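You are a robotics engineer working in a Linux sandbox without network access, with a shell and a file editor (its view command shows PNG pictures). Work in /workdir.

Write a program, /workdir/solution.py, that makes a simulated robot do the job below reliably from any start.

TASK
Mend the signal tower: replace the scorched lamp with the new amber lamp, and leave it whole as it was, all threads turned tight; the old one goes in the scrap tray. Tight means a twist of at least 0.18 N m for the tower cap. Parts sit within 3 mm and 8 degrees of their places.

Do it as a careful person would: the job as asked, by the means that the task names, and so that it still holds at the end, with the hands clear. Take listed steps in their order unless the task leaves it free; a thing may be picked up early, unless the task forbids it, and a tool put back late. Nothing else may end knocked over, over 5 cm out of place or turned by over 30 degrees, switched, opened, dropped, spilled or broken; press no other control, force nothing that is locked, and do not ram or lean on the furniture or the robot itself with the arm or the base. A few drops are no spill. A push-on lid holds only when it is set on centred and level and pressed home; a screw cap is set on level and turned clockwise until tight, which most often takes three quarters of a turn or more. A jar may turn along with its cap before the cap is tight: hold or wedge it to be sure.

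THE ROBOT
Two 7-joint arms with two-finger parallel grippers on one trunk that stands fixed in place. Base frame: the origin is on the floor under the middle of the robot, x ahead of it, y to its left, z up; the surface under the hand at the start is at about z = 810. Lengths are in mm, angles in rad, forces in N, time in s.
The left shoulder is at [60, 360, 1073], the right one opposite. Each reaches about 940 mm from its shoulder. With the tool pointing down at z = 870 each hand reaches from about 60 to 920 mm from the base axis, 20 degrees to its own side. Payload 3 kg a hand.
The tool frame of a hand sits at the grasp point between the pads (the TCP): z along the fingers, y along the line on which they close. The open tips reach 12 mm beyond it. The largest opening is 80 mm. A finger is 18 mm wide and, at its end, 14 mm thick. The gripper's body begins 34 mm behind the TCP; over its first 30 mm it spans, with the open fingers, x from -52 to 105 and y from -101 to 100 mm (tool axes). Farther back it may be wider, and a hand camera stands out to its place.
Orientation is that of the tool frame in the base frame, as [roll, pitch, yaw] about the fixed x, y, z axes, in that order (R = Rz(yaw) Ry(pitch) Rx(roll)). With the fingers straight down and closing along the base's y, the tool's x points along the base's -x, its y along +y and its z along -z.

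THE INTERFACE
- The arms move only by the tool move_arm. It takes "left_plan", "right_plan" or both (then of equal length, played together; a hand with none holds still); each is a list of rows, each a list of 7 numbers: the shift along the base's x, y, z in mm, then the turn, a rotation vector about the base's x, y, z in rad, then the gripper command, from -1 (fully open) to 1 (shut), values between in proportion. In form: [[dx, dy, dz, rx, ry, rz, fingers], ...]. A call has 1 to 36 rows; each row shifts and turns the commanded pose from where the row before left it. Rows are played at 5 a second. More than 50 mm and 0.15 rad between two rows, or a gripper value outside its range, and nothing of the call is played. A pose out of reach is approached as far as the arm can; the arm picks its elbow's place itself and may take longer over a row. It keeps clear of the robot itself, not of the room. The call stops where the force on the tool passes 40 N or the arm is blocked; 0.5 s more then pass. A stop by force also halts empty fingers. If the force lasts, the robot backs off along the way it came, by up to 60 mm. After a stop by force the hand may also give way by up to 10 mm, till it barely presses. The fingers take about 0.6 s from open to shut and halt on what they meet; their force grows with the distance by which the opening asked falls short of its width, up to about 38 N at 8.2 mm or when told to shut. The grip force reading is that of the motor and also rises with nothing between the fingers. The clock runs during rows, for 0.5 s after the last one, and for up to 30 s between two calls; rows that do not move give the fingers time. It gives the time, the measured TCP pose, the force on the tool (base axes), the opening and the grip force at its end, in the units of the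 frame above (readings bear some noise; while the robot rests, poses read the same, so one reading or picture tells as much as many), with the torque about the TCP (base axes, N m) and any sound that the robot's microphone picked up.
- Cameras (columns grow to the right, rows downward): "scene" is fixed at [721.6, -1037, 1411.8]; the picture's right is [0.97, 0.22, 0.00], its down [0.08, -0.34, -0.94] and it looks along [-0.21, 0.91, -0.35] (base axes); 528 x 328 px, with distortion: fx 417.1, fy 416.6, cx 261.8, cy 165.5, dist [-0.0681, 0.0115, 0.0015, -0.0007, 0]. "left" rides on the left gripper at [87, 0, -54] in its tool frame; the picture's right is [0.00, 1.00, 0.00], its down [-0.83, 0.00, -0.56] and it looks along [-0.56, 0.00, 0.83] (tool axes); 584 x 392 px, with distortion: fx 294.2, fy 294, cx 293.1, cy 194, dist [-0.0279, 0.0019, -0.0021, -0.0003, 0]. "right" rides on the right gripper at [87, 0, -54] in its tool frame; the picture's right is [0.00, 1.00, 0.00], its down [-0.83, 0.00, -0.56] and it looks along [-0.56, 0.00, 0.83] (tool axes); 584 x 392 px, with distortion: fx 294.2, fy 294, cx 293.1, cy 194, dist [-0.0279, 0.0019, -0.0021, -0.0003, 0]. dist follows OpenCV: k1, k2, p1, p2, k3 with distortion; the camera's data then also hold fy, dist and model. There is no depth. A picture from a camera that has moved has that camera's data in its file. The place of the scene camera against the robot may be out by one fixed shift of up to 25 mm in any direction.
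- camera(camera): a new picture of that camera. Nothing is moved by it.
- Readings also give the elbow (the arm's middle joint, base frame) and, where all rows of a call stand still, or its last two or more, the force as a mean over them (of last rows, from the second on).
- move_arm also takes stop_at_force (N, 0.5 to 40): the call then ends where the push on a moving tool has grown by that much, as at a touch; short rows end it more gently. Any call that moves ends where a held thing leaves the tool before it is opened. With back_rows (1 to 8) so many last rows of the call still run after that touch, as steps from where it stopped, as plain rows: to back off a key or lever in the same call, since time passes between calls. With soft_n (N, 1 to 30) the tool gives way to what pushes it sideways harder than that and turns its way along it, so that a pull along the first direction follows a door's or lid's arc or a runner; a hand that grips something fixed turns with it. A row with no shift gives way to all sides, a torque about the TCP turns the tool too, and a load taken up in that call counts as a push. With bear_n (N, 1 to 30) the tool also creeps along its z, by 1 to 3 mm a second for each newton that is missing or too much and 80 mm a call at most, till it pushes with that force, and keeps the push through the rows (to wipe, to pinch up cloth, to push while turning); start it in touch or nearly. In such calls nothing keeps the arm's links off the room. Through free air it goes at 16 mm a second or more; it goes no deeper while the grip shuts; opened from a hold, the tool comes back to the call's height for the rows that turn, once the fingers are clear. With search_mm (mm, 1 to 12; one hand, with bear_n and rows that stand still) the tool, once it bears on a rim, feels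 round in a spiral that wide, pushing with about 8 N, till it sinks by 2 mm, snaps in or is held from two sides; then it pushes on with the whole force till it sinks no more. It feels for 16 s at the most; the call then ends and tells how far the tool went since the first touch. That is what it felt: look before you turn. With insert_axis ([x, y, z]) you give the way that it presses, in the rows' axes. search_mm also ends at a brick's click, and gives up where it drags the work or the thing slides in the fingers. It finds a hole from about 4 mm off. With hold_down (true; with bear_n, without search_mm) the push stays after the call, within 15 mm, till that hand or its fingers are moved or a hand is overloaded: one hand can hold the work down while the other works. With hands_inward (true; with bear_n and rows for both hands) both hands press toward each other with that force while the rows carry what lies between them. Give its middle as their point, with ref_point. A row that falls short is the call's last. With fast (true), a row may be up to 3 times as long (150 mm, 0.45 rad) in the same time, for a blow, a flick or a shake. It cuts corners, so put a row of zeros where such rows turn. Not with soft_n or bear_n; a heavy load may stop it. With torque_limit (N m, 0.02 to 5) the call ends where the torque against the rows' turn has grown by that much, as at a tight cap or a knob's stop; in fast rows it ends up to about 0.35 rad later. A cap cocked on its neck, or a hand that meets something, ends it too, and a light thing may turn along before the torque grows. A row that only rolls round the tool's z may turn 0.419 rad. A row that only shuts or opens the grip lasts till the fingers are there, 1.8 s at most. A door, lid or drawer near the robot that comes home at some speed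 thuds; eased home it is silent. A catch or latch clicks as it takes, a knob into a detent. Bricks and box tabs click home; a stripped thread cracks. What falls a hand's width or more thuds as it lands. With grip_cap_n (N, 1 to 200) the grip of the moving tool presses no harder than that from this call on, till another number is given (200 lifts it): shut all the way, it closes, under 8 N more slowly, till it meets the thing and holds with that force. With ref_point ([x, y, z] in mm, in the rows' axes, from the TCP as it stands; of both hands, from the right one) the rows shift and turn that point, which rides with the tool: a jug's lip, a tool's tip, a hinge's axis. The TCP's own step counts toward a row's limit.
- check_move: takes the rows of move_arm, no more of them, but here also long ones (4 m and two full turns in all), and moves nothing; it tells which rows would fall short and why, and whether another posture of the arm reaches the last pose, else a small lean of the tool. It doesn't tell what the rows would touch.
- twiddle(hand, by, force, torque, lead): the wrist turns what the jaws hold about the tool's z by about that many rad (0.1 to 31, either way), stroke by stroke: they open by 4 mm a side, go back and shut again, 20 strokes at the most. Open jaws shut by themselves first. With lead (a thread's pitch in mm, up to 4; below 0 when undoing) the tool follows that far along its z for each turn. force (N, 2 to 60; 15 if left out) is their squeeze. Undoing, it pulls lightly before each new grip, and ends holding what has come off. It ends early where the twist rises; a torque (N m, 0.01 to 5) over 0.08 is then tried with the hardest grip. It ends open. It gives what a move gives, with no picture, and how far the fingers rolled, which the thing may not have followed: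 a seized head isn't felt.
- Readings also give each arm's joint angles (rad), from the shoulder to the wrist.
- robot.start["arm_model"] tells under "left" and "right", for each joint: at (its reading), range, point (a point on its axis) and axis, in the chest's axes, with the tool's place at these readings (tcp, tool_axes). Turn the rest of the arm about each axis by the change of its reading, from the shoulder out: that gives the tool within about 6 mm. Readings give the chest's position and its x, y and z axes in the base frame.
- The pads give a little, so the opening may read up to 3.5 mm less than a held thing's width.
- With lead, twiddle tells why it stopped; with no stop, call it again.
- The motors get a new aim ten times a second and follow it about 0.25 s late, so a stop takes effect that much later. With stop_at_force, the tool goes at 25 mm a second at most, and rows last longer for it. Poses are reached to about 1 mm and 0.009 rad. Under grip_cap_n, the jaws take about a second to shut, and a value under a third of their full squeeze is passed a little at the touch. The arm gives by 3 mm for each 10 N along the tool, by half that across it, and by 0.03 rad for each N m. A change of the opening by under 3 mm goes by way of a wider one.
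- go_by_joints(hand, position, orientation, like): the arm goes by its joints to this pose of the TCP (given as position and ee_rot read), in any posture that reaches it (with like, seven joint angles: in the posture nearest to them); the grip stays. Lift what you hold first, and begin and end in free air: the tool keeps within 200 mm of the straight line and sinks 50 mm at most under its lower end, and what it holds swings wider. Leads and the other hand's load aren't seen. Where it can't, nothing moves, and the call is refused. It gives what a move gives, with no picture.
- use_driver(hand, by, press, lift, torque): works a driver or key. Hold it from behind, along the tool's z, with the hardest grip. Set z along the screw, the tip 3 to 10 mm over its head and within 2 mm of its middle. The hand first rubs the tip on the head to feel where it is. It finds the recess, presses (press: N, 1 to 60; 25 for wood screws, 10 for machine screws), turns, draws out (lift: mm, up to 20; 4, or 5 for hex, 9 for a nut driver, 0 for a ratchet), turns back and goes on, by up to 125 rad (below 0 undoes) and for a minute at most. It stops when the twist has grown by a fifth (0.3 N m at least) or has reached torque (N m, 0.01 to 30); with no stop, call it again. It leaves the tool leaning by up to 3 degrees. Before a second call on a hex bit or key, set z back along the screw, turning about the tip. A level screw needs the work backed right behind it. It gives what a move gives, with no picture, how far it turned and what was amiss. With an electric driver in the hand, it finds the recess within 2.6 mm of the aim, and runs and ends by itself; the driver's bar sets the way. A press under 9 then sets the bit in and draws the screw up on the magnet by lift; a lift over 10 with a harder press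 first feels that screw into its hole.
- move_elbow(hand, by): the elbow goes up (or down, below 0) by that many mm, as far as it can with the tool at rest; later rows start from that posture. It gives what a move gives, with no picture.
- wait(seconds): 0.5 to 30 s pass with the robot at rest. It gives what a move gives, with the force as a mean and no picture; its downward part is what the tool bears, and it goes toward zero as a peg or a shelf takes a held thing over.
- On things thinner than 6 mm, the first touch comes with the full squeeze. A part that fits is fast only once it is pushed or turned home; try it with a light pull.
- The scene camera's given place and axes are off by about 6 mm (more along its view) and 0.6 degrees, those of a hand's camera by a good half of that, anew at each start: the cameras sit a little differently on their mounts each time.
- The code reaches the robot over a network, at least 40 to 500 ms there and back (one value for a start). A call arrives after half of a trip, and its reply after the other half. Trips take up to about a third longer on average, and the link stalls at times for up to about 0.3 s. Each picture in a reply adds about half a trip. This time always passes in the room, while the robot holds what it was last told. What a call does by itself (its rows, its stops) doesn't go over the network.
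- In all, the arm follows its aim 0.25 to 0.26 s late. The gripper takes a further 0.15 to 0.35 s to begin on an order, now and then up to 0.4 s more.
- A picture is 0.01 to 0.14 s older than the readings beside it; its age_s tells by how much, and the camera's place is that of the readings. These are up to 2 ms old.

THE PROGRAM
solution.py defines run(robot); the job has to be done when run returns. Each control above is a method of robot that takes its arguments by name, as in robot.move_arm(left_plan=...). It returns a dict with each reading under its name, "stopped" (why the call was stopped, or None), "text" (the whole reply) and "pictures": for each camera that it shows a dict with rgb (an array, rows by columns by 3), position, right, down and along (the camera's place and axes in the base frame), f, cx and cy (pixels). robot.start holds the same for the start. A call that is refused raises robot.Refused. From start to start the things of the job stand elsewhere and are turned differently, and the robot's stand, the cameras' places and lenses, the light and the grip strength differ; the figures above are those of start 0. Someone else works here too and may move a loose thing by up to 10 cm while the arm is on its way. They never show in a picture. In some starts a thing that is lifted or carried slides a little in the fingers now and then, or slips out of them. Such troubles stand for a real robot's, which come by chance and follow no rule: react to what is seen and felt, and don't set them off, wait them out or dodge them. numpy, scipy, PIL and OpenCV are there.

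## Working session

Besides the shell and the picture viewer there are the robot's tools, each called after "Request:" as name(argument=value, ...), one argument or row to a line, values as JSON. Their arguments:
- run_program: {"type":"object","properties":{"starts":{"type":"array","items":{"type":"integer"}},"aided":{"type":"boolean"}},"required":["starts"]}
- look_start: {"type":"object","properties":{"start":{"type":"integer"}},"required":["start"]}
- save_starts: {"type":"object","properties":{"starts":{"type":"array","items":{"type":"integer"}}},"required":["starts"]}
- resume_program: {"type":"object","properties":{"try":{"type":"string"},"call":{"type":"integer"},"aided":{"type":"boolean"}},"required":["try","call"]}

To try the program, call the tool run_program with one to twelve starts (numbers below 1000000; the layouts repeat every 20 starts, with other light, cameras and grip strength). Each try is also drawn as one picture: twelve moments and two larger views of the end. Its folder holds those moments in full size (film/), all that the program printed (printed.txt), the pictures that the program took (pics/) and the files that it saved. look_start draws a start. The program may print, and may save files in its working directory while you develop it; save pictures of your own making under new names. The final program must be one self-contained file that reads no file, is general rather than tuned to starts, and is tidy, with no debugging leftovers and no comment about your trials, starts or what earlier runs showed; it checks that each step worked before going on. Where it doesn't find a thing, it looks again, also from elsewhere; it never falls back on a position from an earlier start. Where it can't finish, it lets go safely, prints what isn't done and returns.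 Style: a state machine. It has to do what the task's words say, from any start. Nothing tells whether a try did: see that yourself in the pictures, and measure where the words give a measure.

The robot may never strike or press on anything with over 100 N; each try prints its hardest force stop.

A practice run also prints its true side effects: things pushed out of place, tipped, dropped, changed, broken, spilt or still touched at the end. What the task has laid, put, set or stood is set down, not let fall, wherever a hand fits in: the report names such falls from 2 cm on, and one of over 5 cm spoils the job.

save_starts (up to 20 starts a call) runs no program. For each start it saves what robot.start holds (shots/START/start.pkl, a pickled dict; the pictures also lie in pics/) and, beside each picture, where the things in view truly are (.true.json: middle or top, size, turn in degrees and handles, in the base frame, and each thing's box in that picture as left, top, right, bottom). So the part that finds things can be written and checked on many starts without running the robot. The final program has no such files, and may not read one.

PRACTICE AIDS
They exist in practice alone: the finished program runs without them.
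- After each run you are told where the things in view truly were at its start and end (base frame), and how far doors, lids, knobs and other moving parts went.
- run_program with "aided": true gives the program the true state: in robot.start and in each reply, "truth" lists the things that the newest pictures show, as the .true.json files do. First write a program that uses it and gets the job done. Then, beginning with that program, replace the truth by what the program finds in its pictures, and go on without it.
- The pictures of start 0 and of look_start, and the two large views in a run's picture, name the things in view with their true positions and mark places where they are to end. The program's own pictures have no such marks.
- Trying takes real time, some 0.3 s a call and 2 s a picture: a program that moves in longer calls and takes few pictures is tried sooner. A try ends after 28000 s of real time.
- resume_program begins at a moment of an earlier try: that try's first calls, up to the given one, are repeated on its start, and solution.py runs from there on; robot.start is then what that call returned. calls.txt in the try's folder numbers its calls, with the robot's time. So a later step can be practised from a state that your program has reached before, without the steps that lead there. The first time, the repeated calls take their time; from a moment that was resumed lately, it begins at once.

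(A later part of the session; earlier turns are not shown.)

```bash
cd /workdir; cat src/70_job.py | sed -n 1,420p
```

```text
# ---------------------------------------------------------------- the job

GRIP_TILTS = ((0, 20, -20, 32, -32, 40, 46), (5, -5, 10, -10, 15, -15, 26, -29, 50, 55))
DESK_LIFT, ROD_LIFT = 60.0, 22.0
NARROW_OPENING = 62.0
HOUSING_WAIST, HOUSING_RUN_IN, HOUSING_TILTS = 12.0, 90.0, (78, 83, 88)
TOUCH = 3.0                  # N
TIGHT, STUCK = 0.3, 0.55     # N m: well over what counts as tight, and more than that takes to undo
BURNT = 0.11                 # share of a lamp's side
REGRIP_COST = 4.0
MOST_TROUBLES, MOST_STEPS = 14, 70


class State(Enum):
    FIND = auto()
    SURVEY = auto()
    DECIDE = auto()
    SEARCH = auto()
    UNSCREW = auto()
    TAKE = auto()
    PARK = auto()
    SCRAP = auto()
    THREAD = auto()
    TIGHTEN = auto()
    INSPECT = auto()
    RECOVER = auto()
    LEAVE = auto()
    DONE = auto()


def heading_of(orientation):
    return np.degrees(np.arctan2(orientation[0, 1], -orientation[1, 1]))


def headings_along(axis):
    return np.degrees(np.arctan2(axis[1], axis[0])) + np.array([0, 180])


def ways_to_hold(part, tilt, headings):
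    """Foot and axis in the tool frame, and the headings that give them: a lying part allows only two."""
    centre = part.middle + (part.waist - part.height / 2) * abs(part.axis[2]) * UP
    for group in headings_along(part.axis)[:, None] if part.lies else [headings]:
        orientation = tool_frame(group[0], tilt)
        yield (part.foot - centre) @ orientation, part.axis @ orientation, group


class Job:
    """The state machine. DECIDE picks each step from where the things are, so a mishap only changes what comes next."""

    def __init__(self, robot):
        self.body, self.room = Body(robot), Room()
        self.planner = Planner(self.body, self.room)
        self.cap, self.new, self.old = Part("cap"), Part("new lamp", "amber"), None
        self.goal = []               # the parts of the mended tower, from the bottom up
        self.subject = None          # the part that the next step is about
        self.views = [self.body.view(hand, robot.start["pictures"][hand]) for hand in HANDS]     # for the map
        self.hand = HANDS[0]         # the hand that worked last
        self.screwed = True          # whether the cap is on its thread
        self.tight = self.mended = False     # what the program has made sure of
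        self.troubles = self.steps = 0

    def run(self):
        state = State.FIND
        while state is not State.DONE and self.troubles < MOST_TROUBLES + 4:
            try:
                state = getattr(self, state.name.lower())()
            except Trouble as trouble:
                print(f"{state.name}: {trouble}")
                self.troubles += 1
                state = State.RECOVER
        self.report()

    def report(self):
        room, undone = self.room, ["the tower was not made out, so nothing was changed"]
        if self.goal:
            undone = [f"the {part.name} is not in its place" for level, part in enumerate(self.goal)
                      if room.stack[level:level + 1] != [part]]
            undone += [text for text, done in (("the scorched lamp is not in the tray", room.in_tray(self.old)),
                                               ("the cap has not been tightened", self.tight),
                                               ("the work has not passed its last check", self.mended)) if not done]
        print("Not done: " + "; ".join(undone) if undone else "The tower is mended.")

    @property
    def giving_up(self):
        return self.troubles >= MOST_TROUBLES or self.steps > MOST_STEPS

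    @property
    def missing(self):
        grip = self.body.grip
        return [part for part in self.room.parts if part.foot is None and not (grip and grip.part is part)]

    # ---- looking

    def go(self, stance, what):
        if stance is None:
            raise Trouble(f"no clear place for a hand to {what}")
        self.hand = stance.hand
        self.planner.travel(stance.hand, stance.hover)

    def look_at(self, target, hands=HANDS, distances=(220, 280, 340), tilts=(20, 0, 45), headings=HEADINGS):
        """A picture of the target from a clear place. A hand that holds a part keeps it upright."""
        grip = self.body.grip
        if grip:
            hands, tilts = [grip.hand], [grip.resting_tilt]
        stances = [self.planner.viewpoint(hand, target, distances, tilts, headings) for hand in hands]
        self.go(cheapest(stances), "look from")
        return self.body.look(self.hand)

    def clear_of_held(self, view):
        grip = self.body.grip
        if grip is None:
            return view
        return view.behind(self.body.placed(grip.hand, grip.part.balls(grip.foot, grip.axis)))

    def notice(self, view):
        """Bring the places of the tray and the loose parts up to date, as far as the picture shows them."""
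        room, grip = self.room, self.body.grip
        view = self.clear_of_held(view).behind(room.tower_balls())
        if room.tray and edge_support(view, Tray, *room.tray)[1][0] > 70:
            room.tray = fit_tray(view, *room.tray)
        room.tray = room.tray or find_tray(view, room.desk)
        for part in room.parts:
            if grip and part is grip.part or room.on_rod(part):
                continue
            if part.foot is not None and view.shows_whole(part.shape(), part.foot, part.axis):
                *pose, support = fit_part(view, part, part.foot, part.axis)
                part.foot, part.axis = pose if support > 0.6 else (None, None)
            if part.foot is None:
                where = room.open_desk | (part is self.new)
                part.foot, part.axis = find_part(view.behind(room.known_balls()), part, room.floor, where)

    def check_tower(self, view, reach=0):
        """Fit the tower, and see whether a part has left its top or a missing one has dropped back on it."""
        room, believed = self.room, self.room.stack
        if not believed:
            return True
        view, stacks = self.clear_of_held(view), [believed, believed[:-1] or believed]
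        if self.cap not in believed:
            stacks += [believed + [part] for part in self.missing if part.colour or len(believed) == LAMP_COUNT]
        fits = [fit_stack(view, stack, room.tower, reach) for stack in stacks]
        best = np.argmax([share + 0.1 * (stack is believed) for stack, (_, share) in zip(stacks, fits)])
        (foot, share), stack = fits[best], stacks[best]
        if share < 0.5:
            raise Trouble("the tower doesn't look as it should")
        for part in believed:
            part.foot = part.foot + foot - room.tower if part in stack else None
        room.tower = foot
        if len(stack) > len(believed):
            stack[-1].foot, stack[-1].axis = room.seat(len(believed)), UP
        return stack is believed

    def check_grip(self, view):
        """Measure how the part sits in the hand, since it may have slid."""
        grip = self.body.grip
        if not self.body.holds(grip.hand):
            raise Trouble(f"the {grip.part.name} is no longer in the hand")
        foot, share = fit_held(view, grip.part, self.body.pose(grip.hand), grip.foot, grip.axis)
        if share > 0.68:
            grip.foot = foot

    # ---- stances

    def lift_for(self, foot):
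        """How far a part with this foot is lifted to be free."""
        on_rod = np.linalg.norm((foot - self.room.tower)[:2]) < 12
        return self.room.rod_top + ROD_LIFT - foot[2] if on_rod else DESK_LIFT

    def put_stance(self, grip, places, tilt, opening=FULL_OPENING, extra=0.0, headings=HEADINGS):
        """The best stance of this tilt in which the gripped part rests on one of these places."""
        index, heading = (a.ravel() for a in np.meshgrid(np.arange(len(places)), headings))
        orientations = tool_frame(heading, tilt)
        feet = grip.part.foot_over(np.array(places)[index], orientations @ grip.axis)
        return self.planner.stance(grip.hand, feet - orientations @ grip.foot, orientations,
                                   self.lift_for(places[0]) * UP, hand_balls(opening),
                                   np.broadcast_to(extra, len(places))[index], leave_out=grip.part)

    def seat_stance(self, grip):
        return self.put_stance(grip, [self.room.seat(self.goal.index(grip.part))], grip.tilt)

    def tray_stance(self, grip):
        foot, axis = self.room.tray
        shifts = np.array([(0, 0), (-14, 0), (14, 0), (0, -10), (0, 10)])
        places = foot + TRAY_FLOOR * UP + shifts @ [axis, np.cross(UP, axis)]
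        return self.put_stance(grip, places, grip.resting_tilt, NARROW_OPENING, np.abs(shifts).sum(1) / 60)

    def spot_stance(self, grip):
        stances = []
        for spot in self.room.free_spots(12):
            stances.append(self.put_stance(grip, [spot], grip.resting_tilt))
            if stances[-1] and stances[-1].cost < 1 + 0.3 * len(stances):
                break
        return cheapest(stances)

    def onward_cost(self, grip):
        """How well a part that is held so can be brought to where it has to go."""
        if grip.part is self.old:
            stance = self.tray_stance(grip)
        else:
            stance = self.spot_stance(grip) if self.room.on_rod(grip.part) else self.seat_stance(grip)
        return stance.cost if stance else REGRIP_COST * (1 + grip.quarters)

    def opening_for(self, part):
        return NARROW_OPENING if self.room.in_tray(part) else FULL_OPENING

    def grip_stance(self, part):
        """The stance and grip with which to take a part; in a tight place the search is a finer one."""
        place, best = part.middle - part.rise(part.axis) * UP, (np.inf, None, None)
        for tilts, fineness in zip(GRIP_TILTS, (HEADINGS, np.arange(-180, 180, 5.0))):
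            options = []
            for hand, tilt in product(HANDS, tilts):
                for foot, axis, headings in ways_to_hold(part, tilt, fineness):
                    grip = Grip(hand, part, foot, axis)
                    options.append((self.put_stance(grip, [place], tilt, self.opening_for(part), 0, headings), grip))
            for stance, grip in sorted(filter(all, options), key=lambda option: option[0].cost):
                cost = stance.cost + 0.15 * (grip.hand != self.hand) + 0.6 * (grip.tilt < -8)
                cost += self.onward_cost(grip) if cost < best[0] else 0
                if cost < best[0]:
                    best = (cost, stance, grip)
            if best[1] and best[1].cost < 1.5 and not best[2].quarters:
                break
        return best[1:]

    def cap_stance(self, hand, sense):
        """A stance over the cap with room to turn the hand all round, at the start of a stroke in this sense."""
        angle = np.radians(HEADINGS)
        sweep = np.column_stack([95 * np.cos(angle), 95 * np.sin(angle), 0 * angle - 60, 0 * angle + 22])
        positions = np.tile(self.cap.foot + self.cap.waist * UP, (len(HEADINGS), 1))
        return self.planner.stance(hand, positions, tool_frame(HEADINGS, 0), DESK_LIFT * UP,
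                                   np.vstack([hand_balls(FULL_OPENING), sweep]), leave_out=self.cap,
                                   roll_end=self.planner.roll_limit(hand, -sense))

    def housing_stance(self, turner):
        """A stance with the fingers round the housing under the lamps, clear of the arm that turns the cap."""
        orientations = tool_frame(*(a.ravel() for a in np.meshgrid(HEADINGS, HOUSING_TILTS)))
        back = -unit(orientations[:, :, 2] * [1, 1, 0])
        return self.planner.stance(other(turner.hand), self.room.tower - HOUSING_WAIST * UP + 4 * back, orientations,
                                   HOUSING_RUN_IN * back, hand_balls(FULL_OPENING), other_at=turner.posture)

    # ---- handling

    def come_down(self, position, orientation):
        """Move over a pose and go straight down to it, stopping at any touch."""
        body, hand = self.body, self.hand
        body.slide(hand, np.append(position[:2], body.pose(hand)[0][2]), orientation, stop_at_force=2 * TOUCH)
        if body.slide(hand, position, orientation, stop_at_force=2 * TOUCH):
            raise Trouble("the hand met something on its way down")
        body.settle(hand, position, orientation)

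    def close_on(self, name):
        self.body.set_fingers(self.hand, 0)
        if not self.body.holds(self.hand):
            raise Trouble(f"the fingers didn't close on the {name}")

    def take_up(self, part):
        """Lift the part that the fingers have closed on. Should they lose it and catch the rod, the load stops them."""
        body, hand = self.body, self.hand
        position, orientation = body.pose(hand)
        lift = self.lift_for(part.foot)
        options = {"soft_n": 2, "step": 8} if self.room.on_rod(part) else {}
        foot = (part.foot - position) @ orientation * [1, 0, 1]
        body.grip = Grip(hand, part, foot, unit(part.axis @ orientation * [1, 0, 1]))
        part.foot = part.axis = None
        if body.slide(hand, position + lift * UP, stop_at_force=2 * TOUCH, **options) or not body.holds(hand):
            raise Trouble(f"the {part.name} didn't come up with the hand")

    def hold_over(self, place, tilt):
        """Hold the part as if it rested on a place in the air."""
        body, grip = self.body, self.body.grip
        orientation = tool_frame(heading_of(body.pose(self.hand)[1]), tilt)
        position = grip.part.foot_over(place, orientation @ grip.axis) - orientation @ grip.foot
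        if body.slide(self.hand, position, orientation, stop_at_force=2 * TOUCH):
            raise Trouble(f"the {grip.part.name} was stopped in the air")
        body.settle(self.hand, position, orientation)

    def lower(self, level, **options):
        """Lower the part till it touches; returns how far it then is above the level."""
        body, hand = self.body, self.hand
        target = body.pose(hand)[0] + (level - 5 - body.grip.place(*body.pose(hand))[2]) * UP
        stopped = body.slide(hand, target, step=3, stop_at_force=TOUCH, **options)
        if not body.holds(hand):
            raise Trouble(f"the {body.grip.part.name} slipped out")
        if not stopped:
            raise Trouble(f"the {body.grip.part.name} came down on nothing")
        return body.grip.place(*body.pose(hand))[2] - level

    def let_go(self, place, opening=FULL_OPENING):
        """Open the fingers, note that the part now rests on the place, and lift the hand clear of it."""
        body, hand, part = self.body, self.hand, self.body.grip.part
        axis = body.pose(hand)[1] @ body.grip.axis
        part.axis = unit(axis * (UP if abs(axis[2]) > 0.7 else 1 - UP))
        body.set_fingers(hand, opening)
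        body.grip, part.foot = None, part.foot_over(place, part.axis)
        if body.slide(hand, body.pose(hand)[0] + self.lift_for(place) * UP, stop_at_force=2 * TOUCH):
            raise Trouble(f"the hand caught on something as it left the {part.name}")
        body.set_fingers(hand, FULL_OPENING)

    def set_down(self, stance, opening=FULL_OPENING):
        """Set the held part down where the stance has it, unless something has come into the way."""
        body, room, grip = self.body, self.room, self.body.grip
        place, tray = grip.place(stance.position, stance.orientation), room.tray
        self.go(stance, "set a part down")
        view = body.look(self.hand)
        self.check_grip(view)
        self.notice(view)
        if any(np.linalg.norm((part.middle - place)[:2]) < 2 * RADIUS + 10 for part in room.loose):
            raise Trouble("something has come to stand on the chosen place")
        if tray and not (room.tray and np.linalg.norm(room.tray[0] - tray[0]) < 8):
            raise Trouble("the tray has been moved")
        self.hold_over(place + (DESK_LIFT - 10) * UP, grip.resting_tilt)
        if self.lower(place[2]) > 12:
            raise Trouble(f"the {grip.part.name} met something before it was down")
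        self.let_go(np.append(grip.place(*body.pose(self.hand))[:2], place[2]), opening)
        self.notice(body.look(self.hand))

    def lift_clear(self):
        """Raise the hand above the rod or the desk; returns whether it got there."""
        room, position = self.room, self.body.pose(self.hand)[0]
        by_tower = room.tower is not None and np.linalg.norm((position - room.tower)[:2]) < FOOT_RADIUS
        rise = (room.rod_top + ROD_LIFT if by_tower else room.desk + DESK_LIFT) + LAMP_BODY - position[2]
        return rise < 0 or not self.body.slide(self.hand, position + rise * UP, step=8, soft_n=2,
                                               stop_at_force=3 * TOUCH)

    def stroke(self, sense):
        """The angle that the hand can still turn in this sense."""
        side = np.sign(self.body.arms[self.hand].shoulder[1])
        return side * (self.planner.roll_limit(self.hand, sense) - self.body.joints(self.hand)[6])

    def steady_tower(self, stance):
        """Grip the tower's housing, so that it can't turn along with the cap."""
        body, room = self.body, self.room
        self.go(stance, "steady the tower")
        body.set_fingers(self.hand, FULL_OPENING)
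        foot, share = fit_standing(body.look(self.hand), stack_shape(LAMP_COUNT, True), room.tower, [5, 5, 0])
        if share < 0.5 or np.linalg.norm(foot - room.tower) > 8:
            raise Trouble("the tower isn't where it was")
        body.steadying = self.hand
        pose = stance.position + foot - room.tower, stance.orientation
        if body.slide(self.hand, *pose, stop_at_force=2 * TOUCH):
            raise Trouble("the hand met something on its way to the housing")
        body.settle(self.hand, *pose)
        self.close_on("housing")

    def release_tower(self):
        body, hand = self.body, self.body.steadying
        if hand:
            body.set_fingers(hand, FULL_OPENING)
            position, orientation = body.pose(hand)
            body.slide(hand, position - HOUSING_RUN_IN * unit(orientation[:, 2] * [1, 1, 0]), stop_at_force=2 * TOUCH)
            body.steadying = None

    def reach_for_cap(self, sense):
        """Steady the tower with one hand, and bring the other one down round the cap, open."""
        body = self.body
        turners = filter(None, (self.cap_stance(hand, sense) for hand in HANDS))
        pairs = list(filter(all, ((turner, self.housing_stance(turner)) for turner in turners)))
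        if not pairs:
            raise Trouble("no clear places for one hand at the cap and the other at the housing")
        turner, holder = min(pairs, key=lambda pair: pair[0].cost + pair[1].cost)
        self.steady_tower(holder)
        stance = self.cap_stance(turner.hand, sense)
        self.go(stance, "turn the cap")
        body.set_fingers(self.hand, FULL_OPENING)
        if not self.check_tower(body.look(self.hand)):
            raise Trouble("the cap isn't on the tower")
        self.come_down(self.cap.foot + self.cap.waist * UP, stance.orientation)

    def regrip_cap(self, sense):
        """Let go of the cap, turn back for another stroke in this sense, and centre the hand on it again."""
        body = self.body
        body.set_fingers(self.hand, FULL_OPENING)
        body.roll(self.hand, self.stroke(-sense))
        body.slide(self.hand, self.cap.foot + self.cap.waist * UP, tool_frame(heading_of(body.pose(self.hand)[1]), 0))

    def comes_away(self):
        """Pull lightly at what the hand holds, after easing any push from the side."""
        body, hand = self.body, self.hand
        body.rows(hand, 2, soft_n=1)
        start = body.pose(hand)[0][2]
        body.rows(hand, 5, 5 * UP, stop_at_force=TOUCH + 1)
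        return body.pose(hand)[0][2] - start > 1.5

    def turn_cap(self, sense, **options):
        """One stroke, following the thread; returns why it was stopped, or None."""
        angle, lead = self.stroke(sense), THREAD_PITCH / (2 * np.pi)
        stopped = self.body.roll(self.hand, angle, lead * angle, **options)
        self.cap.foot = self.cap.foot + lead * (angle - self.stroke(sense)) * UP
        return stopped

    def screw_down(self):
        """One clockwise stroke, which goes on in small steps once the cap resists. Returns whether it got tight."""
        body, hand = self.body, self.hand
        self.screwed = True
        stopped = self.turn_cap(-1, step=0.1, torque_limit=0.2)
        twists = [0]
        while stopped and len(twists) < 12 and self.stroke(-1) < 0.2:
            body.roll(hand, -0.07)
            twists.append(body.moment(hand)[2])
            if min(twists[-2:]) > TIGHT:
                return True
        return False

    # ---- the states

    def find(self):
        """Find the tower, in the latest pictures or from other places at that height."""
        room = self.room
        for mount in self.body.mounts.values():
            mount[:] = 0
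        foot = find_tower([*self.views[-2:], self.body.look("scene")])
        for x, y in ((600, 100), (600, -200), (600, 400), (800, 0), (600, -500), (400, 0)):
            if foot is None:
                self.views.append(self.look_at(np.array([x, y, NOMINAL_DESK]), distances=[520], tilts=[20]))
                foot = find_tower(self.views[-1:])
        if foot is None:
            return State.LEAVE
        room.tower = np.append(foot[:2], NOMINAL_DESK + STACK_FOOT)
        return State.SURVEY
```

```bash
cd /workdir; cat src/70_job.py | sed -n 420,640p
```

```text
    def survey(self):
        """Look at the tower from all round with both hands: this sets the cameras right and maps the desk."""
        body, room = self.body, self.room
        lamps = [Part("lamp", "any", room.seat(level), UP) for level in range(LAMP_COUNT)]
        self.cap.foot, self.cap.axis = room.seat(LAMP_COUNT), UP
        room.parts = [*lamps, self.cap, self.new]
        for view in self.views:
            self.notice(view)
        close = []
        for hand, side in (("right", -1), ("left", 1)):
            for heading, tilts in ((-130, (0, 55)), (100, (0, 55)), (-10, (65, 50))):
                room.map_desk(bare_desk(self.views, room.tower, room.desk, 1))
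                close.append(self.look_at(room.seat(2.5), [hand], range(200, 361, 40), tilts,
                                          side * heading + 20 * self.troubles))
                self.views.append(close[-1])
        foot = calibrate(close, [body.mounts[hand] for hand in HANDS], room.tower)
        if foot is None:
            raise Trouble("the views of the tower don't agree")
        room.tower, burns = foot, []
        for level, lamp in enumerate(lamps):
            lamp.foot = room.seat(level)
            lamp.colour, burn = read_lamp(close, lamp.foot)
            lamp.name = f"{lamp.colour} lamp"
            burns.append(burn)
        if not all(lamp.colour for lamp in lamps) or max(burns) < BURNT:
            raise Trouble("can't tell the lamps' colours, or which one is scorched")
        self.cap.foot = room.seat(LAMP_COUNT)
        self.old = lamps[np.argmax(burns)]
        self.old.name = "scorched lamp"
        self.goal = [self.new if lamp is self.old else lamp for lamp in lamps] + [self.cap]
        for view in close:
            self.notice(view)
        room.low = low_clutter([view.behind(room.known_balls()) for view in close], room.desk)
        room.map_desk(bare_desk(self.views, room.tower, room.desk, 2))
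        return State.DECIDE

    def decide(self):
        room, grip = self.room, self.body.grip
        self.steps += 1
        if self.giving_up:
            return State.PARK if grip else State.LEAVE
        if not self.goal:
            return State.FIND
        stack = room.stack
        sound = stack == self.goal[:len(stack)]
        wanted = self.goal[len(stack)] if sound and stack != self.goal else None
        if grip:
            if grip.part is self.old and room.tray:
                return State.SCRAP
            return State.THREAD if grip.part is wanted else State.PARK
        if not room.tray or self.missing:
            return State.SEARCH
        if not sound:
            self.subject = stack[-1]
            return State.UNSCREW if self.subject is self.cap else State.TAKE
        self.subject = wanted if room.in_tray(self.old) else self.old
        if self.subject:
            return State.TAKE
        return State.INSPECT if self.tight else State.TIGHTEN

    def search(self):
        """Look over the desk from one place after another till everything is found."""
        room = self.room
        for shift in ((0, 150), (0, -200), (-120, 0), (120, 0), (0, 350), (0, -400)):
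            target = np.append(room.tower[:2] + shift, room.desk)
            self.notice(self.look_at(target, distances=(340, 420, 500), headings=100 * self.troubles + HEADINGS[:18]))
            if room.tray and not self.missing:
                room.map_desk(room.bare)
                return State.DECIDE
        raise Trouble("not everything was found")

    def unscrew(self):
        """Turn the cap anticlockwise, stroke by stroke, till a light pull brings it away."""
        body, cap = self.body, self.cap
        self.tight = False
        self.reach_for_cap(1)
        for _ in range(10):
            self.close_on(cap.name)
            free = not self.screwed and self.comes_away()
            if not free:
                self.turn_cap(1, torque_limit=STUCK)
                free = self.comes_away()
            if free:
                self.screwed = False
                cap.foot = np.append(cap.foot[:2], body.pose(self.hand)[0][2] - cap.waist)
                self.release_tower()
                self.take_up(cap)
                return State.DECIDE
            self.regrip_cap(1)
        raise Trouble("the cap doesn't come off")

    def take(self):
        body, room, part = self.body, self.room, self.subject
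        if part.lies and part is not self.old:       # only an end shows which is the top
            self.notice(self.look_at(part.middle, tilts=(-20, 70), headings=headings_along(part.axis)))
            if part.foot is None:
                return State.DECIDE
        stance, grip = self.grip_stance(part)
        self.go(stance, f"take the {part.name}")
        body.set_fingers(self.hand, self.opening_for(part))
        view = body.look(self.hand)
        if room.on_rod(part):
            self.check_tower(view)
        else:
            self.notice(view)
        if part.foot is None:
            return State.DECIDE
        position = part.foot - stance.orientation @ grip.foot
        if np.linalg.norm(position - stance.position) > 8 or part.axis @ stance.orientation @ grip.axis < 0.98:
            return State.DECIDE
        self.come_down(position, stance.orientation)
        self.close_on(part.name)
        self.take_up(part)
        return State.DECIDE

    def park(self):
        room, grip = self.room, self.body.grip
        stance = self.spot_stance(grip)
        if stance is None:
            raise Trouble("no free place on the desk")
        room.shunned.append(grip.place(stance.position, stance.orientation))
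        self.set_down(stance)
        room.shunned.pop()
        return State.DECIDE

    def scrap(self):
        room, grip = self.room, self.body.grip
        self.notice(self.look_at(room.tray[0]))
        stance = room.tray and self.tray_stance(grip)
        if not stance:
            return State.PARK
        self.set_down(stance, NARROW_OPENING)
        return State.DECIDE

    def thread(self):
        """Lower the held part over the rod till it sits on the one below."""
        body, room, grip = self.body, self.room, self.body.grip
        stance = self.seat_stance(grip)
        if stance is None or grip.tries >= 2:        # then a fresh grip is needed
            return State.PARK
        grip.tries += 1
        level = self.goal.index(grip.part)
        self.check_tower(self.look_at(room.seat(level), headings=heading_of(stance.orientation)))
        self.go(self.seat_stance(grip), f"set the {grip.part.name} on")
        self.check_grip(body.look(self.hand))
        seat = room.seat(level)
        self.hold_over(np.append(seat[:2], room.rod_top + 5), grip.tilt)
        gap = self.lower(seat[2], soft_n=1)
        if gap > (6 if grip.part is self.cap else 3.5):
            body.rows(self.hand, 2, bear_n=4, search_mm=6, insert_axis=[0, 0, -1])
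            gap = self.lower(seat[2], soft_n=1)
        if gap > 6:
            raise Trouble(f"the {grip.part.name} doesn't go down the rod")
        self.let_go(seat + (grip.part is self.cap) * gap * UP)
        self.check_tower(body.look(self.hand))
        return State.DECIDE

    def tighten(self):
        body = self.body
        self.reach_for_cap(-1)
        for _ in range(9):
            self.close_on(self.cap.name)
            self.tight = self.screw_down()
            if self.tight:
                body.set_fingers(self.hand, FULL_OPENING)
                body.slide(self.hand, body.pose(self.hand)[0] + DESK_LIFT * UP, stop_at_force=2 * TOUCH)
                self.release_tower()
                return State.DECIDE
            self.regrip_cap(-1)
        raise Trouble("the cap doesn't get tight")

    def inspect(self):
        """See that the old lamp is in the tray, that the right lamps are on the tower, and that the cap is home."""
        room = self.room
        self.notice(self.look_at(room.tray[0]))
        view = self.look_at(room.seat(2.5), tilts=(65, 50), headings=100 * self.troubles + HEADINGS[:27])
        if not self.check_tower(view) or not room.in_tray(self.old):
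            return State.DECIDE
        gap, share = cap_gap(view, room.tower)
        colours, burns = zip(*(read_lamp([view], lamp.foot) for lamp in room.stack[:-1]))
        if share < 0.5 or list(colours) != [lamp.colour for lamp in self.goal[:-1]] or max(burns) > BURNT:
            raise Trouble("the tower doesn't look as it should")
        self.mended = gap < 1.8
        return State.LEAVE if self.mended else State.UNSCREW

    def recover(self):
        """Lift the hand clear, and see again what it holds and what is on the tower."""
        body, room, hand = self.body, self.room, self.hand
        self.release_tower()
        if not (body.grip and body.holds(hand) and self.lift_clear() and body.holds(hand)):
            body.grip = None
            body.set_fingers(hand, max(body.openings[hand], NARROW_OPENING))
            self.lift_clear()
            body.set_fingers(hand, FULL_OPENING)
        if self.goal and not self.giving_up:
            view = self.look_at(room.seat(len(room.stack) - 1), distances=(260, 320), tilts=(50, 0),
                                headings=100 * self.troubles + HEADINGS[:27])
            self.check_tower(view, 112)
            self.notice(view)
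        return State.DECIDE

    def leave(self):
        for hand in HANDS:
            self.planner.travel(hand, self.planner.rest[hand])
        return State.DONE


def run(robot):
    Job(robot).run()
```

```bash
cd /workdir; cat src/00_head.py src/50_body.py src/40_room.py
```

```text
"""Mend the signal tower: swap the scorched lamp for the new amber one and screw the cap back on."""

import copy
from dataclasses import dataclass
from enum import Enum, auto
from itertools import combinations, pairwise, product

import cv2
import numpy as np
from scipy import ndimage
from scipy.optimize import least_squares
from scipy.sparse.csgraph import dijkstra
from scipy.spatial.distance import cdist
from scipy.spatial.transform import Rotation

# Sizes of the things, in mm.
RADIUS = 25.0                # lamps and cap
LAMP_BODY = 38.0             # a lamp without its spigot: the pitch of the stack
SPIGOT_RADIUS, SPIGOT_HEIGHT, SOCKET_RADIUS = 15.0, 5.0, 15.8
CAP_HEIGHT, CAP_RIM = 24.0, 21.8
LAMP_COUNT = 4
STACK_FOOT = 85.0            # the lowest lamp's foot above the desk
FOOT_RADIUS, FOOT_HEIGHT = 60.0, 15.0
ROD_RADIUS, ROD_TOP = 3.0, 253.5
THREAD_PITCH = 1.0
TRAY_HALF = np.array([65.0, 55.0])
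TRAY_HEIGHT, TRAY_FLOOR = 30.0, 4.0
NOMINAL_DESK = 810.0
LOW_HEIGHT = 45.0            # flat clutter, such as a keyboard
UNKNOWN_HEIGHT = 360.0       # whatever is not seen to be bare desk or flat is taken to stand this high

JOINT_MARGIN = 0.1
HANDS = ("left", "right")




# ---------------------------------------------------------------- the robot

FULL_OPENING = 80.0
ROLL_STEP = 0.39
DESK_TILTS = (-33.0, 52.0)   # so far the hand can lean either way with its fingers at the desk


class Trouble(Exception):
    """A step did not go as planned."""


class Refusal(Trouble):
    """The robot did not take an order."""


@dataclass
class Grip:
    """A part in a hand, with its foot and axis in the tool frame."""

    hand: str
    part: Part
    foot: np.ndarray
    axis: np.ndarray
    tries: int = 0               # at threading it on the rod

    @property
    def tilt(self):
        """The tool's tilt at which the part is upright."""
        return np.degrees(np.arctan2(self.axis[0], -self.axis[2]))

    @property
    def quarters(self):
        """Quarter turns by which the part is still short of upright when it is set down from this grip."""
        return np.ceil(max(DESK_TILTS[0] - self.tilt, self.tilt - DESK_TILTS[1], 10) / 90 - 10 / 90)

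    @property
    def resting_tilt(self):
        """The tool's tilt at which the part is set down."""
        return np.clip(self.tilt - 90 * np.sign(self.tilt) * self.quarters, *DESK_TILTS)

    def place(self, position, orientation):
        """The point on which the part would rest with the tool in this pose."""
        axis = orientation @ self.axis
        return position + orientation @ self.foot - self.part.foot_over(0, axis)


class Body:
    """The robot's latest readings and its elementary moves."""

    def __init__(self, robot):
        self.robot, self.readings = robot, robot.start
        start = robot.start
        self.arms = {hand: Arm(start["arm_model"][hand], np.array(start["chest position"]), start["chest axes"])
                     for hand in HANDS}
        self.mounts = {camera: np.zeros(6) for camera in (*HANDS, "scene")}
        self.openings = dict.fromkeys(HANDS, FULL_OPENING)
        self.grip = None             # the part that is being carried
        self.steadying = None        # the hand that is round the tower's housing
        position, orientation = self.pose("left")
        picture = start["pictures"]["left"]
        self.eye_in_tool = (picture["position"] - position) @ orientation
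        self.sight_in_tool = unit(picture["along"] - 0.15 * np.array(picture["down"])) @ orientation

    def pose(self, hand):
        rotation = Rotation.from_euler("xyz", self.readings[f"{hand}_ee_rot"])
        return np.array(self.readings[f"{hand}_position"], float), rotation.as_matrix()

    def joints(self, hand):
        return np.array(self.readings[f"{hand}_joint angles"], float)

    def width(self, hand):
        return self.readings[f"{hand}_width"]

    def moment(self, hand):
        return self.readings[f"{hand}_moment"]

    def holds(self, hand):
        return self.openings[hand] == 0 and abs(self.width(hand) - 2 * RADIUS) < 4

    def call(self, control, **arguments):
        """Use a control; returns why it was stopped, or None."""
        try:
            self.readings = getattr(self.robot, control)(**arguments)
        except self.robot.Refused as refusal:
            raise Refusal(f"{control} was refused: {refusal}") from refusal
        return self.readings["stopped"]

    def rows(self, hand, count, shift=(0, 0, 0), rotation=(0, 0, 0), **options):
        """Spread a shift and a turn evenly over so many rows."""
        row = [*(np.concatenate([shift, rotation]) / count).tolist(), 1 - 2 * self.openings[hand] / FULL_OPENING]
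        for done in range(0, count, 36):
            stopped = self.call("move_arm", **{f"{hand}_plan": [row] * min(36, count - done)}, **options)
            if stopped:
                return stopped
        return None

    def slide(self, hand, position, orientation=None, step=25.0, **options):
        """Go straight to a pose, by at most `step` mm a row."""
        here, frame = self.pose(hand)
        rotation = np.zeros(3) if orientation is None else turn_between(frame, orientation)
        count = max(np.linalg.norm(position - here) / step, np.linalg.norm(rotation) / 0.1, 1)
        return self.rows(hand, int(np.ceil(count)), position - here, rotation, **options)

    def settle(self, hand, position, orientation):
        """Make up for the little by which a move misses its pose."""
        for _ in range(3):
            if np.linalg.norm((position - self.pose(hand)[0]) * [1, 1, 0.5]) > 0.9:
                self.slide(hand, position, orientation)

    def roll(self, hand, angle, rise=0.0, step=ROLL_STEP, **options):
        """Turn about the tool's z (above zero: anticlockwise seen from behind it), drawing back by `rise`."""
        back = -self.pose(hand)[1][:, 2]
        return self.rows(hand, int(np.ceil(abs(angle) / step)), rise * back, angle * back, **options)

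    def set_fingers(self, hand, opening):
        if self.openings[hand] != opening:
            self.openings[hand] = opening
            self.rows(hand, 1)

    def swing(self, hand, q):
        """Go by the joints to a posture."""
        position, orientation = (a[0] for a in self.arms[hand].pose(q))
        stopped = self.call("go_by_joints", hand=hand, position=position.tolist(), like=q.tolist(),
                            orientation=Rotation.from_matrix(orientation).as_euler("xyz").tolist())
        if stopped:
            raise Trouble(f"the {hand} arm was stopped on its way: {stopped}")

    def in_tool(self, hand):
        """Balls of the hand and of what it holds."""
        grip = self.grip
        if grip and grip.hand == hand:
            return np.vstack([hand_balls(2 * RADIUS), grip.part.balls(grip.foot, grip.axis)])
        return hand_balls(self.width(hand))

    def placed(self, hand, balls):
        position, orientation = self.pose(hand)
        return np.column_stack([balls[:, :3] @ orientation.T + position, balls[:, 3]])

    def view(self, camera, picture):
        """A picture taken where the arms are now, with what they cover left out."""
        balls = []
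        for hand in HANDS:
            own = hand_balls(self.width(hand))
            if hand == camera:
                balls.append(self.placed(hand, own[own[:, 2] > -35] + [0, 0, 0, 1.5]))
            else:
                centres, radii = self.arms[hand].balls(self.joints(hand), own)
                balls.append(np.column_stack([centres[0], radii]))
        return View(picture, self.mounts[camera]).behind(np.vstack(balls))

    def look(self, hand):
        self.call("wait", seconds=0.5)
        return self.view(hand, self.robot.camera(camera=hand)["pictures"][hand])


# ---------------------------------------------------------------- the room

OWN_SPACE = 300.0            # so far ahead of the robot nothing stands
TRUNK_RADIUS = 70.0


def outside(*gaps):
    """Distance from a solid, given the distances past each pair of its faces."""
    return np.sqrt(sum(np.maximum(gap, 0) ** 2 for gap in gaps)) + np.minimum(np.maximum.reduce(gaps), 0)


def from_cylinder(points, foot, axis, radius, height):
    points = points - foot
    z = points @ axis
    return outside(np.sqrt(np.maximum((points * points).sum(-1) - z * z, 0)) - radius, np.maximum(-z, z - height))


def without_specks(mask):
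    """The mask with its small holes filled."""
    holes, _ = ndimage.label(~mask)
    return mask | (np.bincount(holes.ravel()) * CELL ** 2 < 1500)[holes]


class Room:
    """What is known of the desk and of the things on it."""

    def __init__(self):
        self.tower = None            # foot of the lowest lamp
        self.tray = None             # foot and long axis
        self.parts = []
        self.shunned = []            # places where a part could not be set down
        self.bare = self.low = np.zeros(GRID.shape[:2], bool)        # bare desk, and flat clutter
        self.to_clutter = self.to_unknown = np.maximum(OWN_SPACE - GRID[..., 0], 0)
        self.to_edge = np.zeros(GRID.shape[:2])

    @property
    def desk(self):
        return NOMINAL_DESK if self.tower is None else self.tower[2] - STACK_FOOT

    @property
    def rod_top(self):
        return self.desk + ROD_TOP

    @property
    def floor(self):
        """For each cell, the level on which a part would rest there."""
        return self.desk + TRAY_FLOOR * (self.past_tray(GRID) < 0 if self.tray else 0 * self.bare)

    @property
    def open_desk(self):
        return self.bare & (from_place(self.tower) > FOOT_RADIUS + 10)

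    def seat(self, level):
        return self.tower + level * LAMP_BODY * UP

    def on_rod(self, part):
        return part.foot is not None and np.linalg.norm((part.foot - self.tower)[:2]) < 12

    @property
    def stack(self):
        return sorted(filter(self.on_rod, self.parts), key=lambda part: part.foot[2])

    @property
    def loose(self):
        return [part for part in self.parts if part.foot is not None and not self.on_rod(part)]

    def past_tray(self, xy):
        """Distance past the tray's outline; below zero inside it."""
        foot, axis = self.tray
        local = np.abs((xy - foot[:2]) @ np.array([axis, np.cross(UP, axis)])[:, :2].T) - TRAY_HALF
        return outside(local[..., 0], local[..., 1])

    def in_tray(self, part):
        return part.foot is not None and self.tray is not None and self.past_tray(part.middle[:2]) < -15

    def map_desk(self, bare):
        """Take over a map of the bare desk. The known things stand on desk, and the floor before it is free."""
        covered = [(self.tower, from_place(self.tower) - FOOT_RADIUS)]
        covered += [(part.middle, from_place(part.middle) - RADIUS) for part in self.loose]
        covered += [(self.tray[0], self.past_tray(GRID))] if self.tray else []
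        bare = np.any([bare, *(past < 25 for place, past in covered if not bare.flat[from_place(place).argmin()])], 0)
        self.bare = without_specks(bare)
        before = np.cumsum(ndimage.binary_opening(self.bare, iterations=5), 0) == 0
        free = without_specks(bare | before & (GRID[..., 0] < self.tower[0] - 100))
        seams = ndimage.binary_dilation(self.low & ~free, iterations=4) & ndimage.binary_dilation(free, iterations=4)
        self.to_clutter = CELL * ndimage.distance_transform_edt(free)
        self.to_unknown = CELL * ndimage.distance_transform_edt(without_specks(free | self.low | seams))
        self.to_edge = CELL * ndimage.distance_transform_edt(self.bare)

    def tower_balls(self):
        top = max([part.foot[2] + part.height for part in self.stack], default=self.tower[2])
        return bar(self.tower - 60 * UP, np.append(self.tower[:2], top - 12), RADIUS + 3)

    def known_balls(self):
        return np.vstack([self.tower_balls(), *(part.balls(part.foot, part.axis) for part in self.loose)])

    def gaps(self, centres, radii, leave_out=None):
        """For each row of balls, the least distance to each thing."""
        xy, z = centres[..., :2], centres[..., 2] - self.desk
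        distances = [z, np.linalg.norm(xy, axis=-1) - TRUNK_RADIUS,
                     np.minimum(outside(at_cells(self.to_clutter, xy), z - LOW_HEIGHT),
                                outside(at_cells(self.to_unknown, xy), z - UNKNOWN_HEIGHT))]
        if self.tower is not None:
            foot = self.tower - STACK_FOOT * UP
            distances += [from_cylinder(centres, foot, UP, radius, height) for radius, height in
                          ((FOOT_RADIUS, FOOT_HEIGHT), (RADIUS, STACK_FOOT), (ROD_RADIUS, ROD_TOP))]
        if self.tray:
            distances.append(outside(np.abs(self.past_tray(xy) + 2) - 2, z - TRAY_HEIGHT))
        for part in self.parts:
            if part.foot is not None and part is not leave_out:
                body = min(part.height, LAMP_BODY)
                distances.append(from_cylinder(centres, part.foot, part.axis, RADIUS, body))
        return np.stack([(distance - radii).min(-1) for distance in distances], -1)

    def free_spots(self, count):
        """The most open places on the desk near the tower."""
        from_tower = from_place(self.tower)
        spaces = [(self.to_edge, 55, 90), (self.to_unknown, 55, 140), (from_tower, FOOT_RADIUS + 45, 170)]
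        spaces += [(from_place(part.middle), 85, 170) for part in self.loose]
        spaces += [(from_place(place), 40, 60) for place in self.shunned]
        if self.tray:
            spaces.append((self.past_tray(GRID), 45, 120))
        score = -from_tower / 500
        for space, least, ample in spaces:
            score = np.where(space < least, -99, score - np.maximum((ample - space) / (ample - least), 0) ** 2)
        return [np.append(GRID[cell], self.desk) for cell in peaks(score, -50, count, 60)]
```

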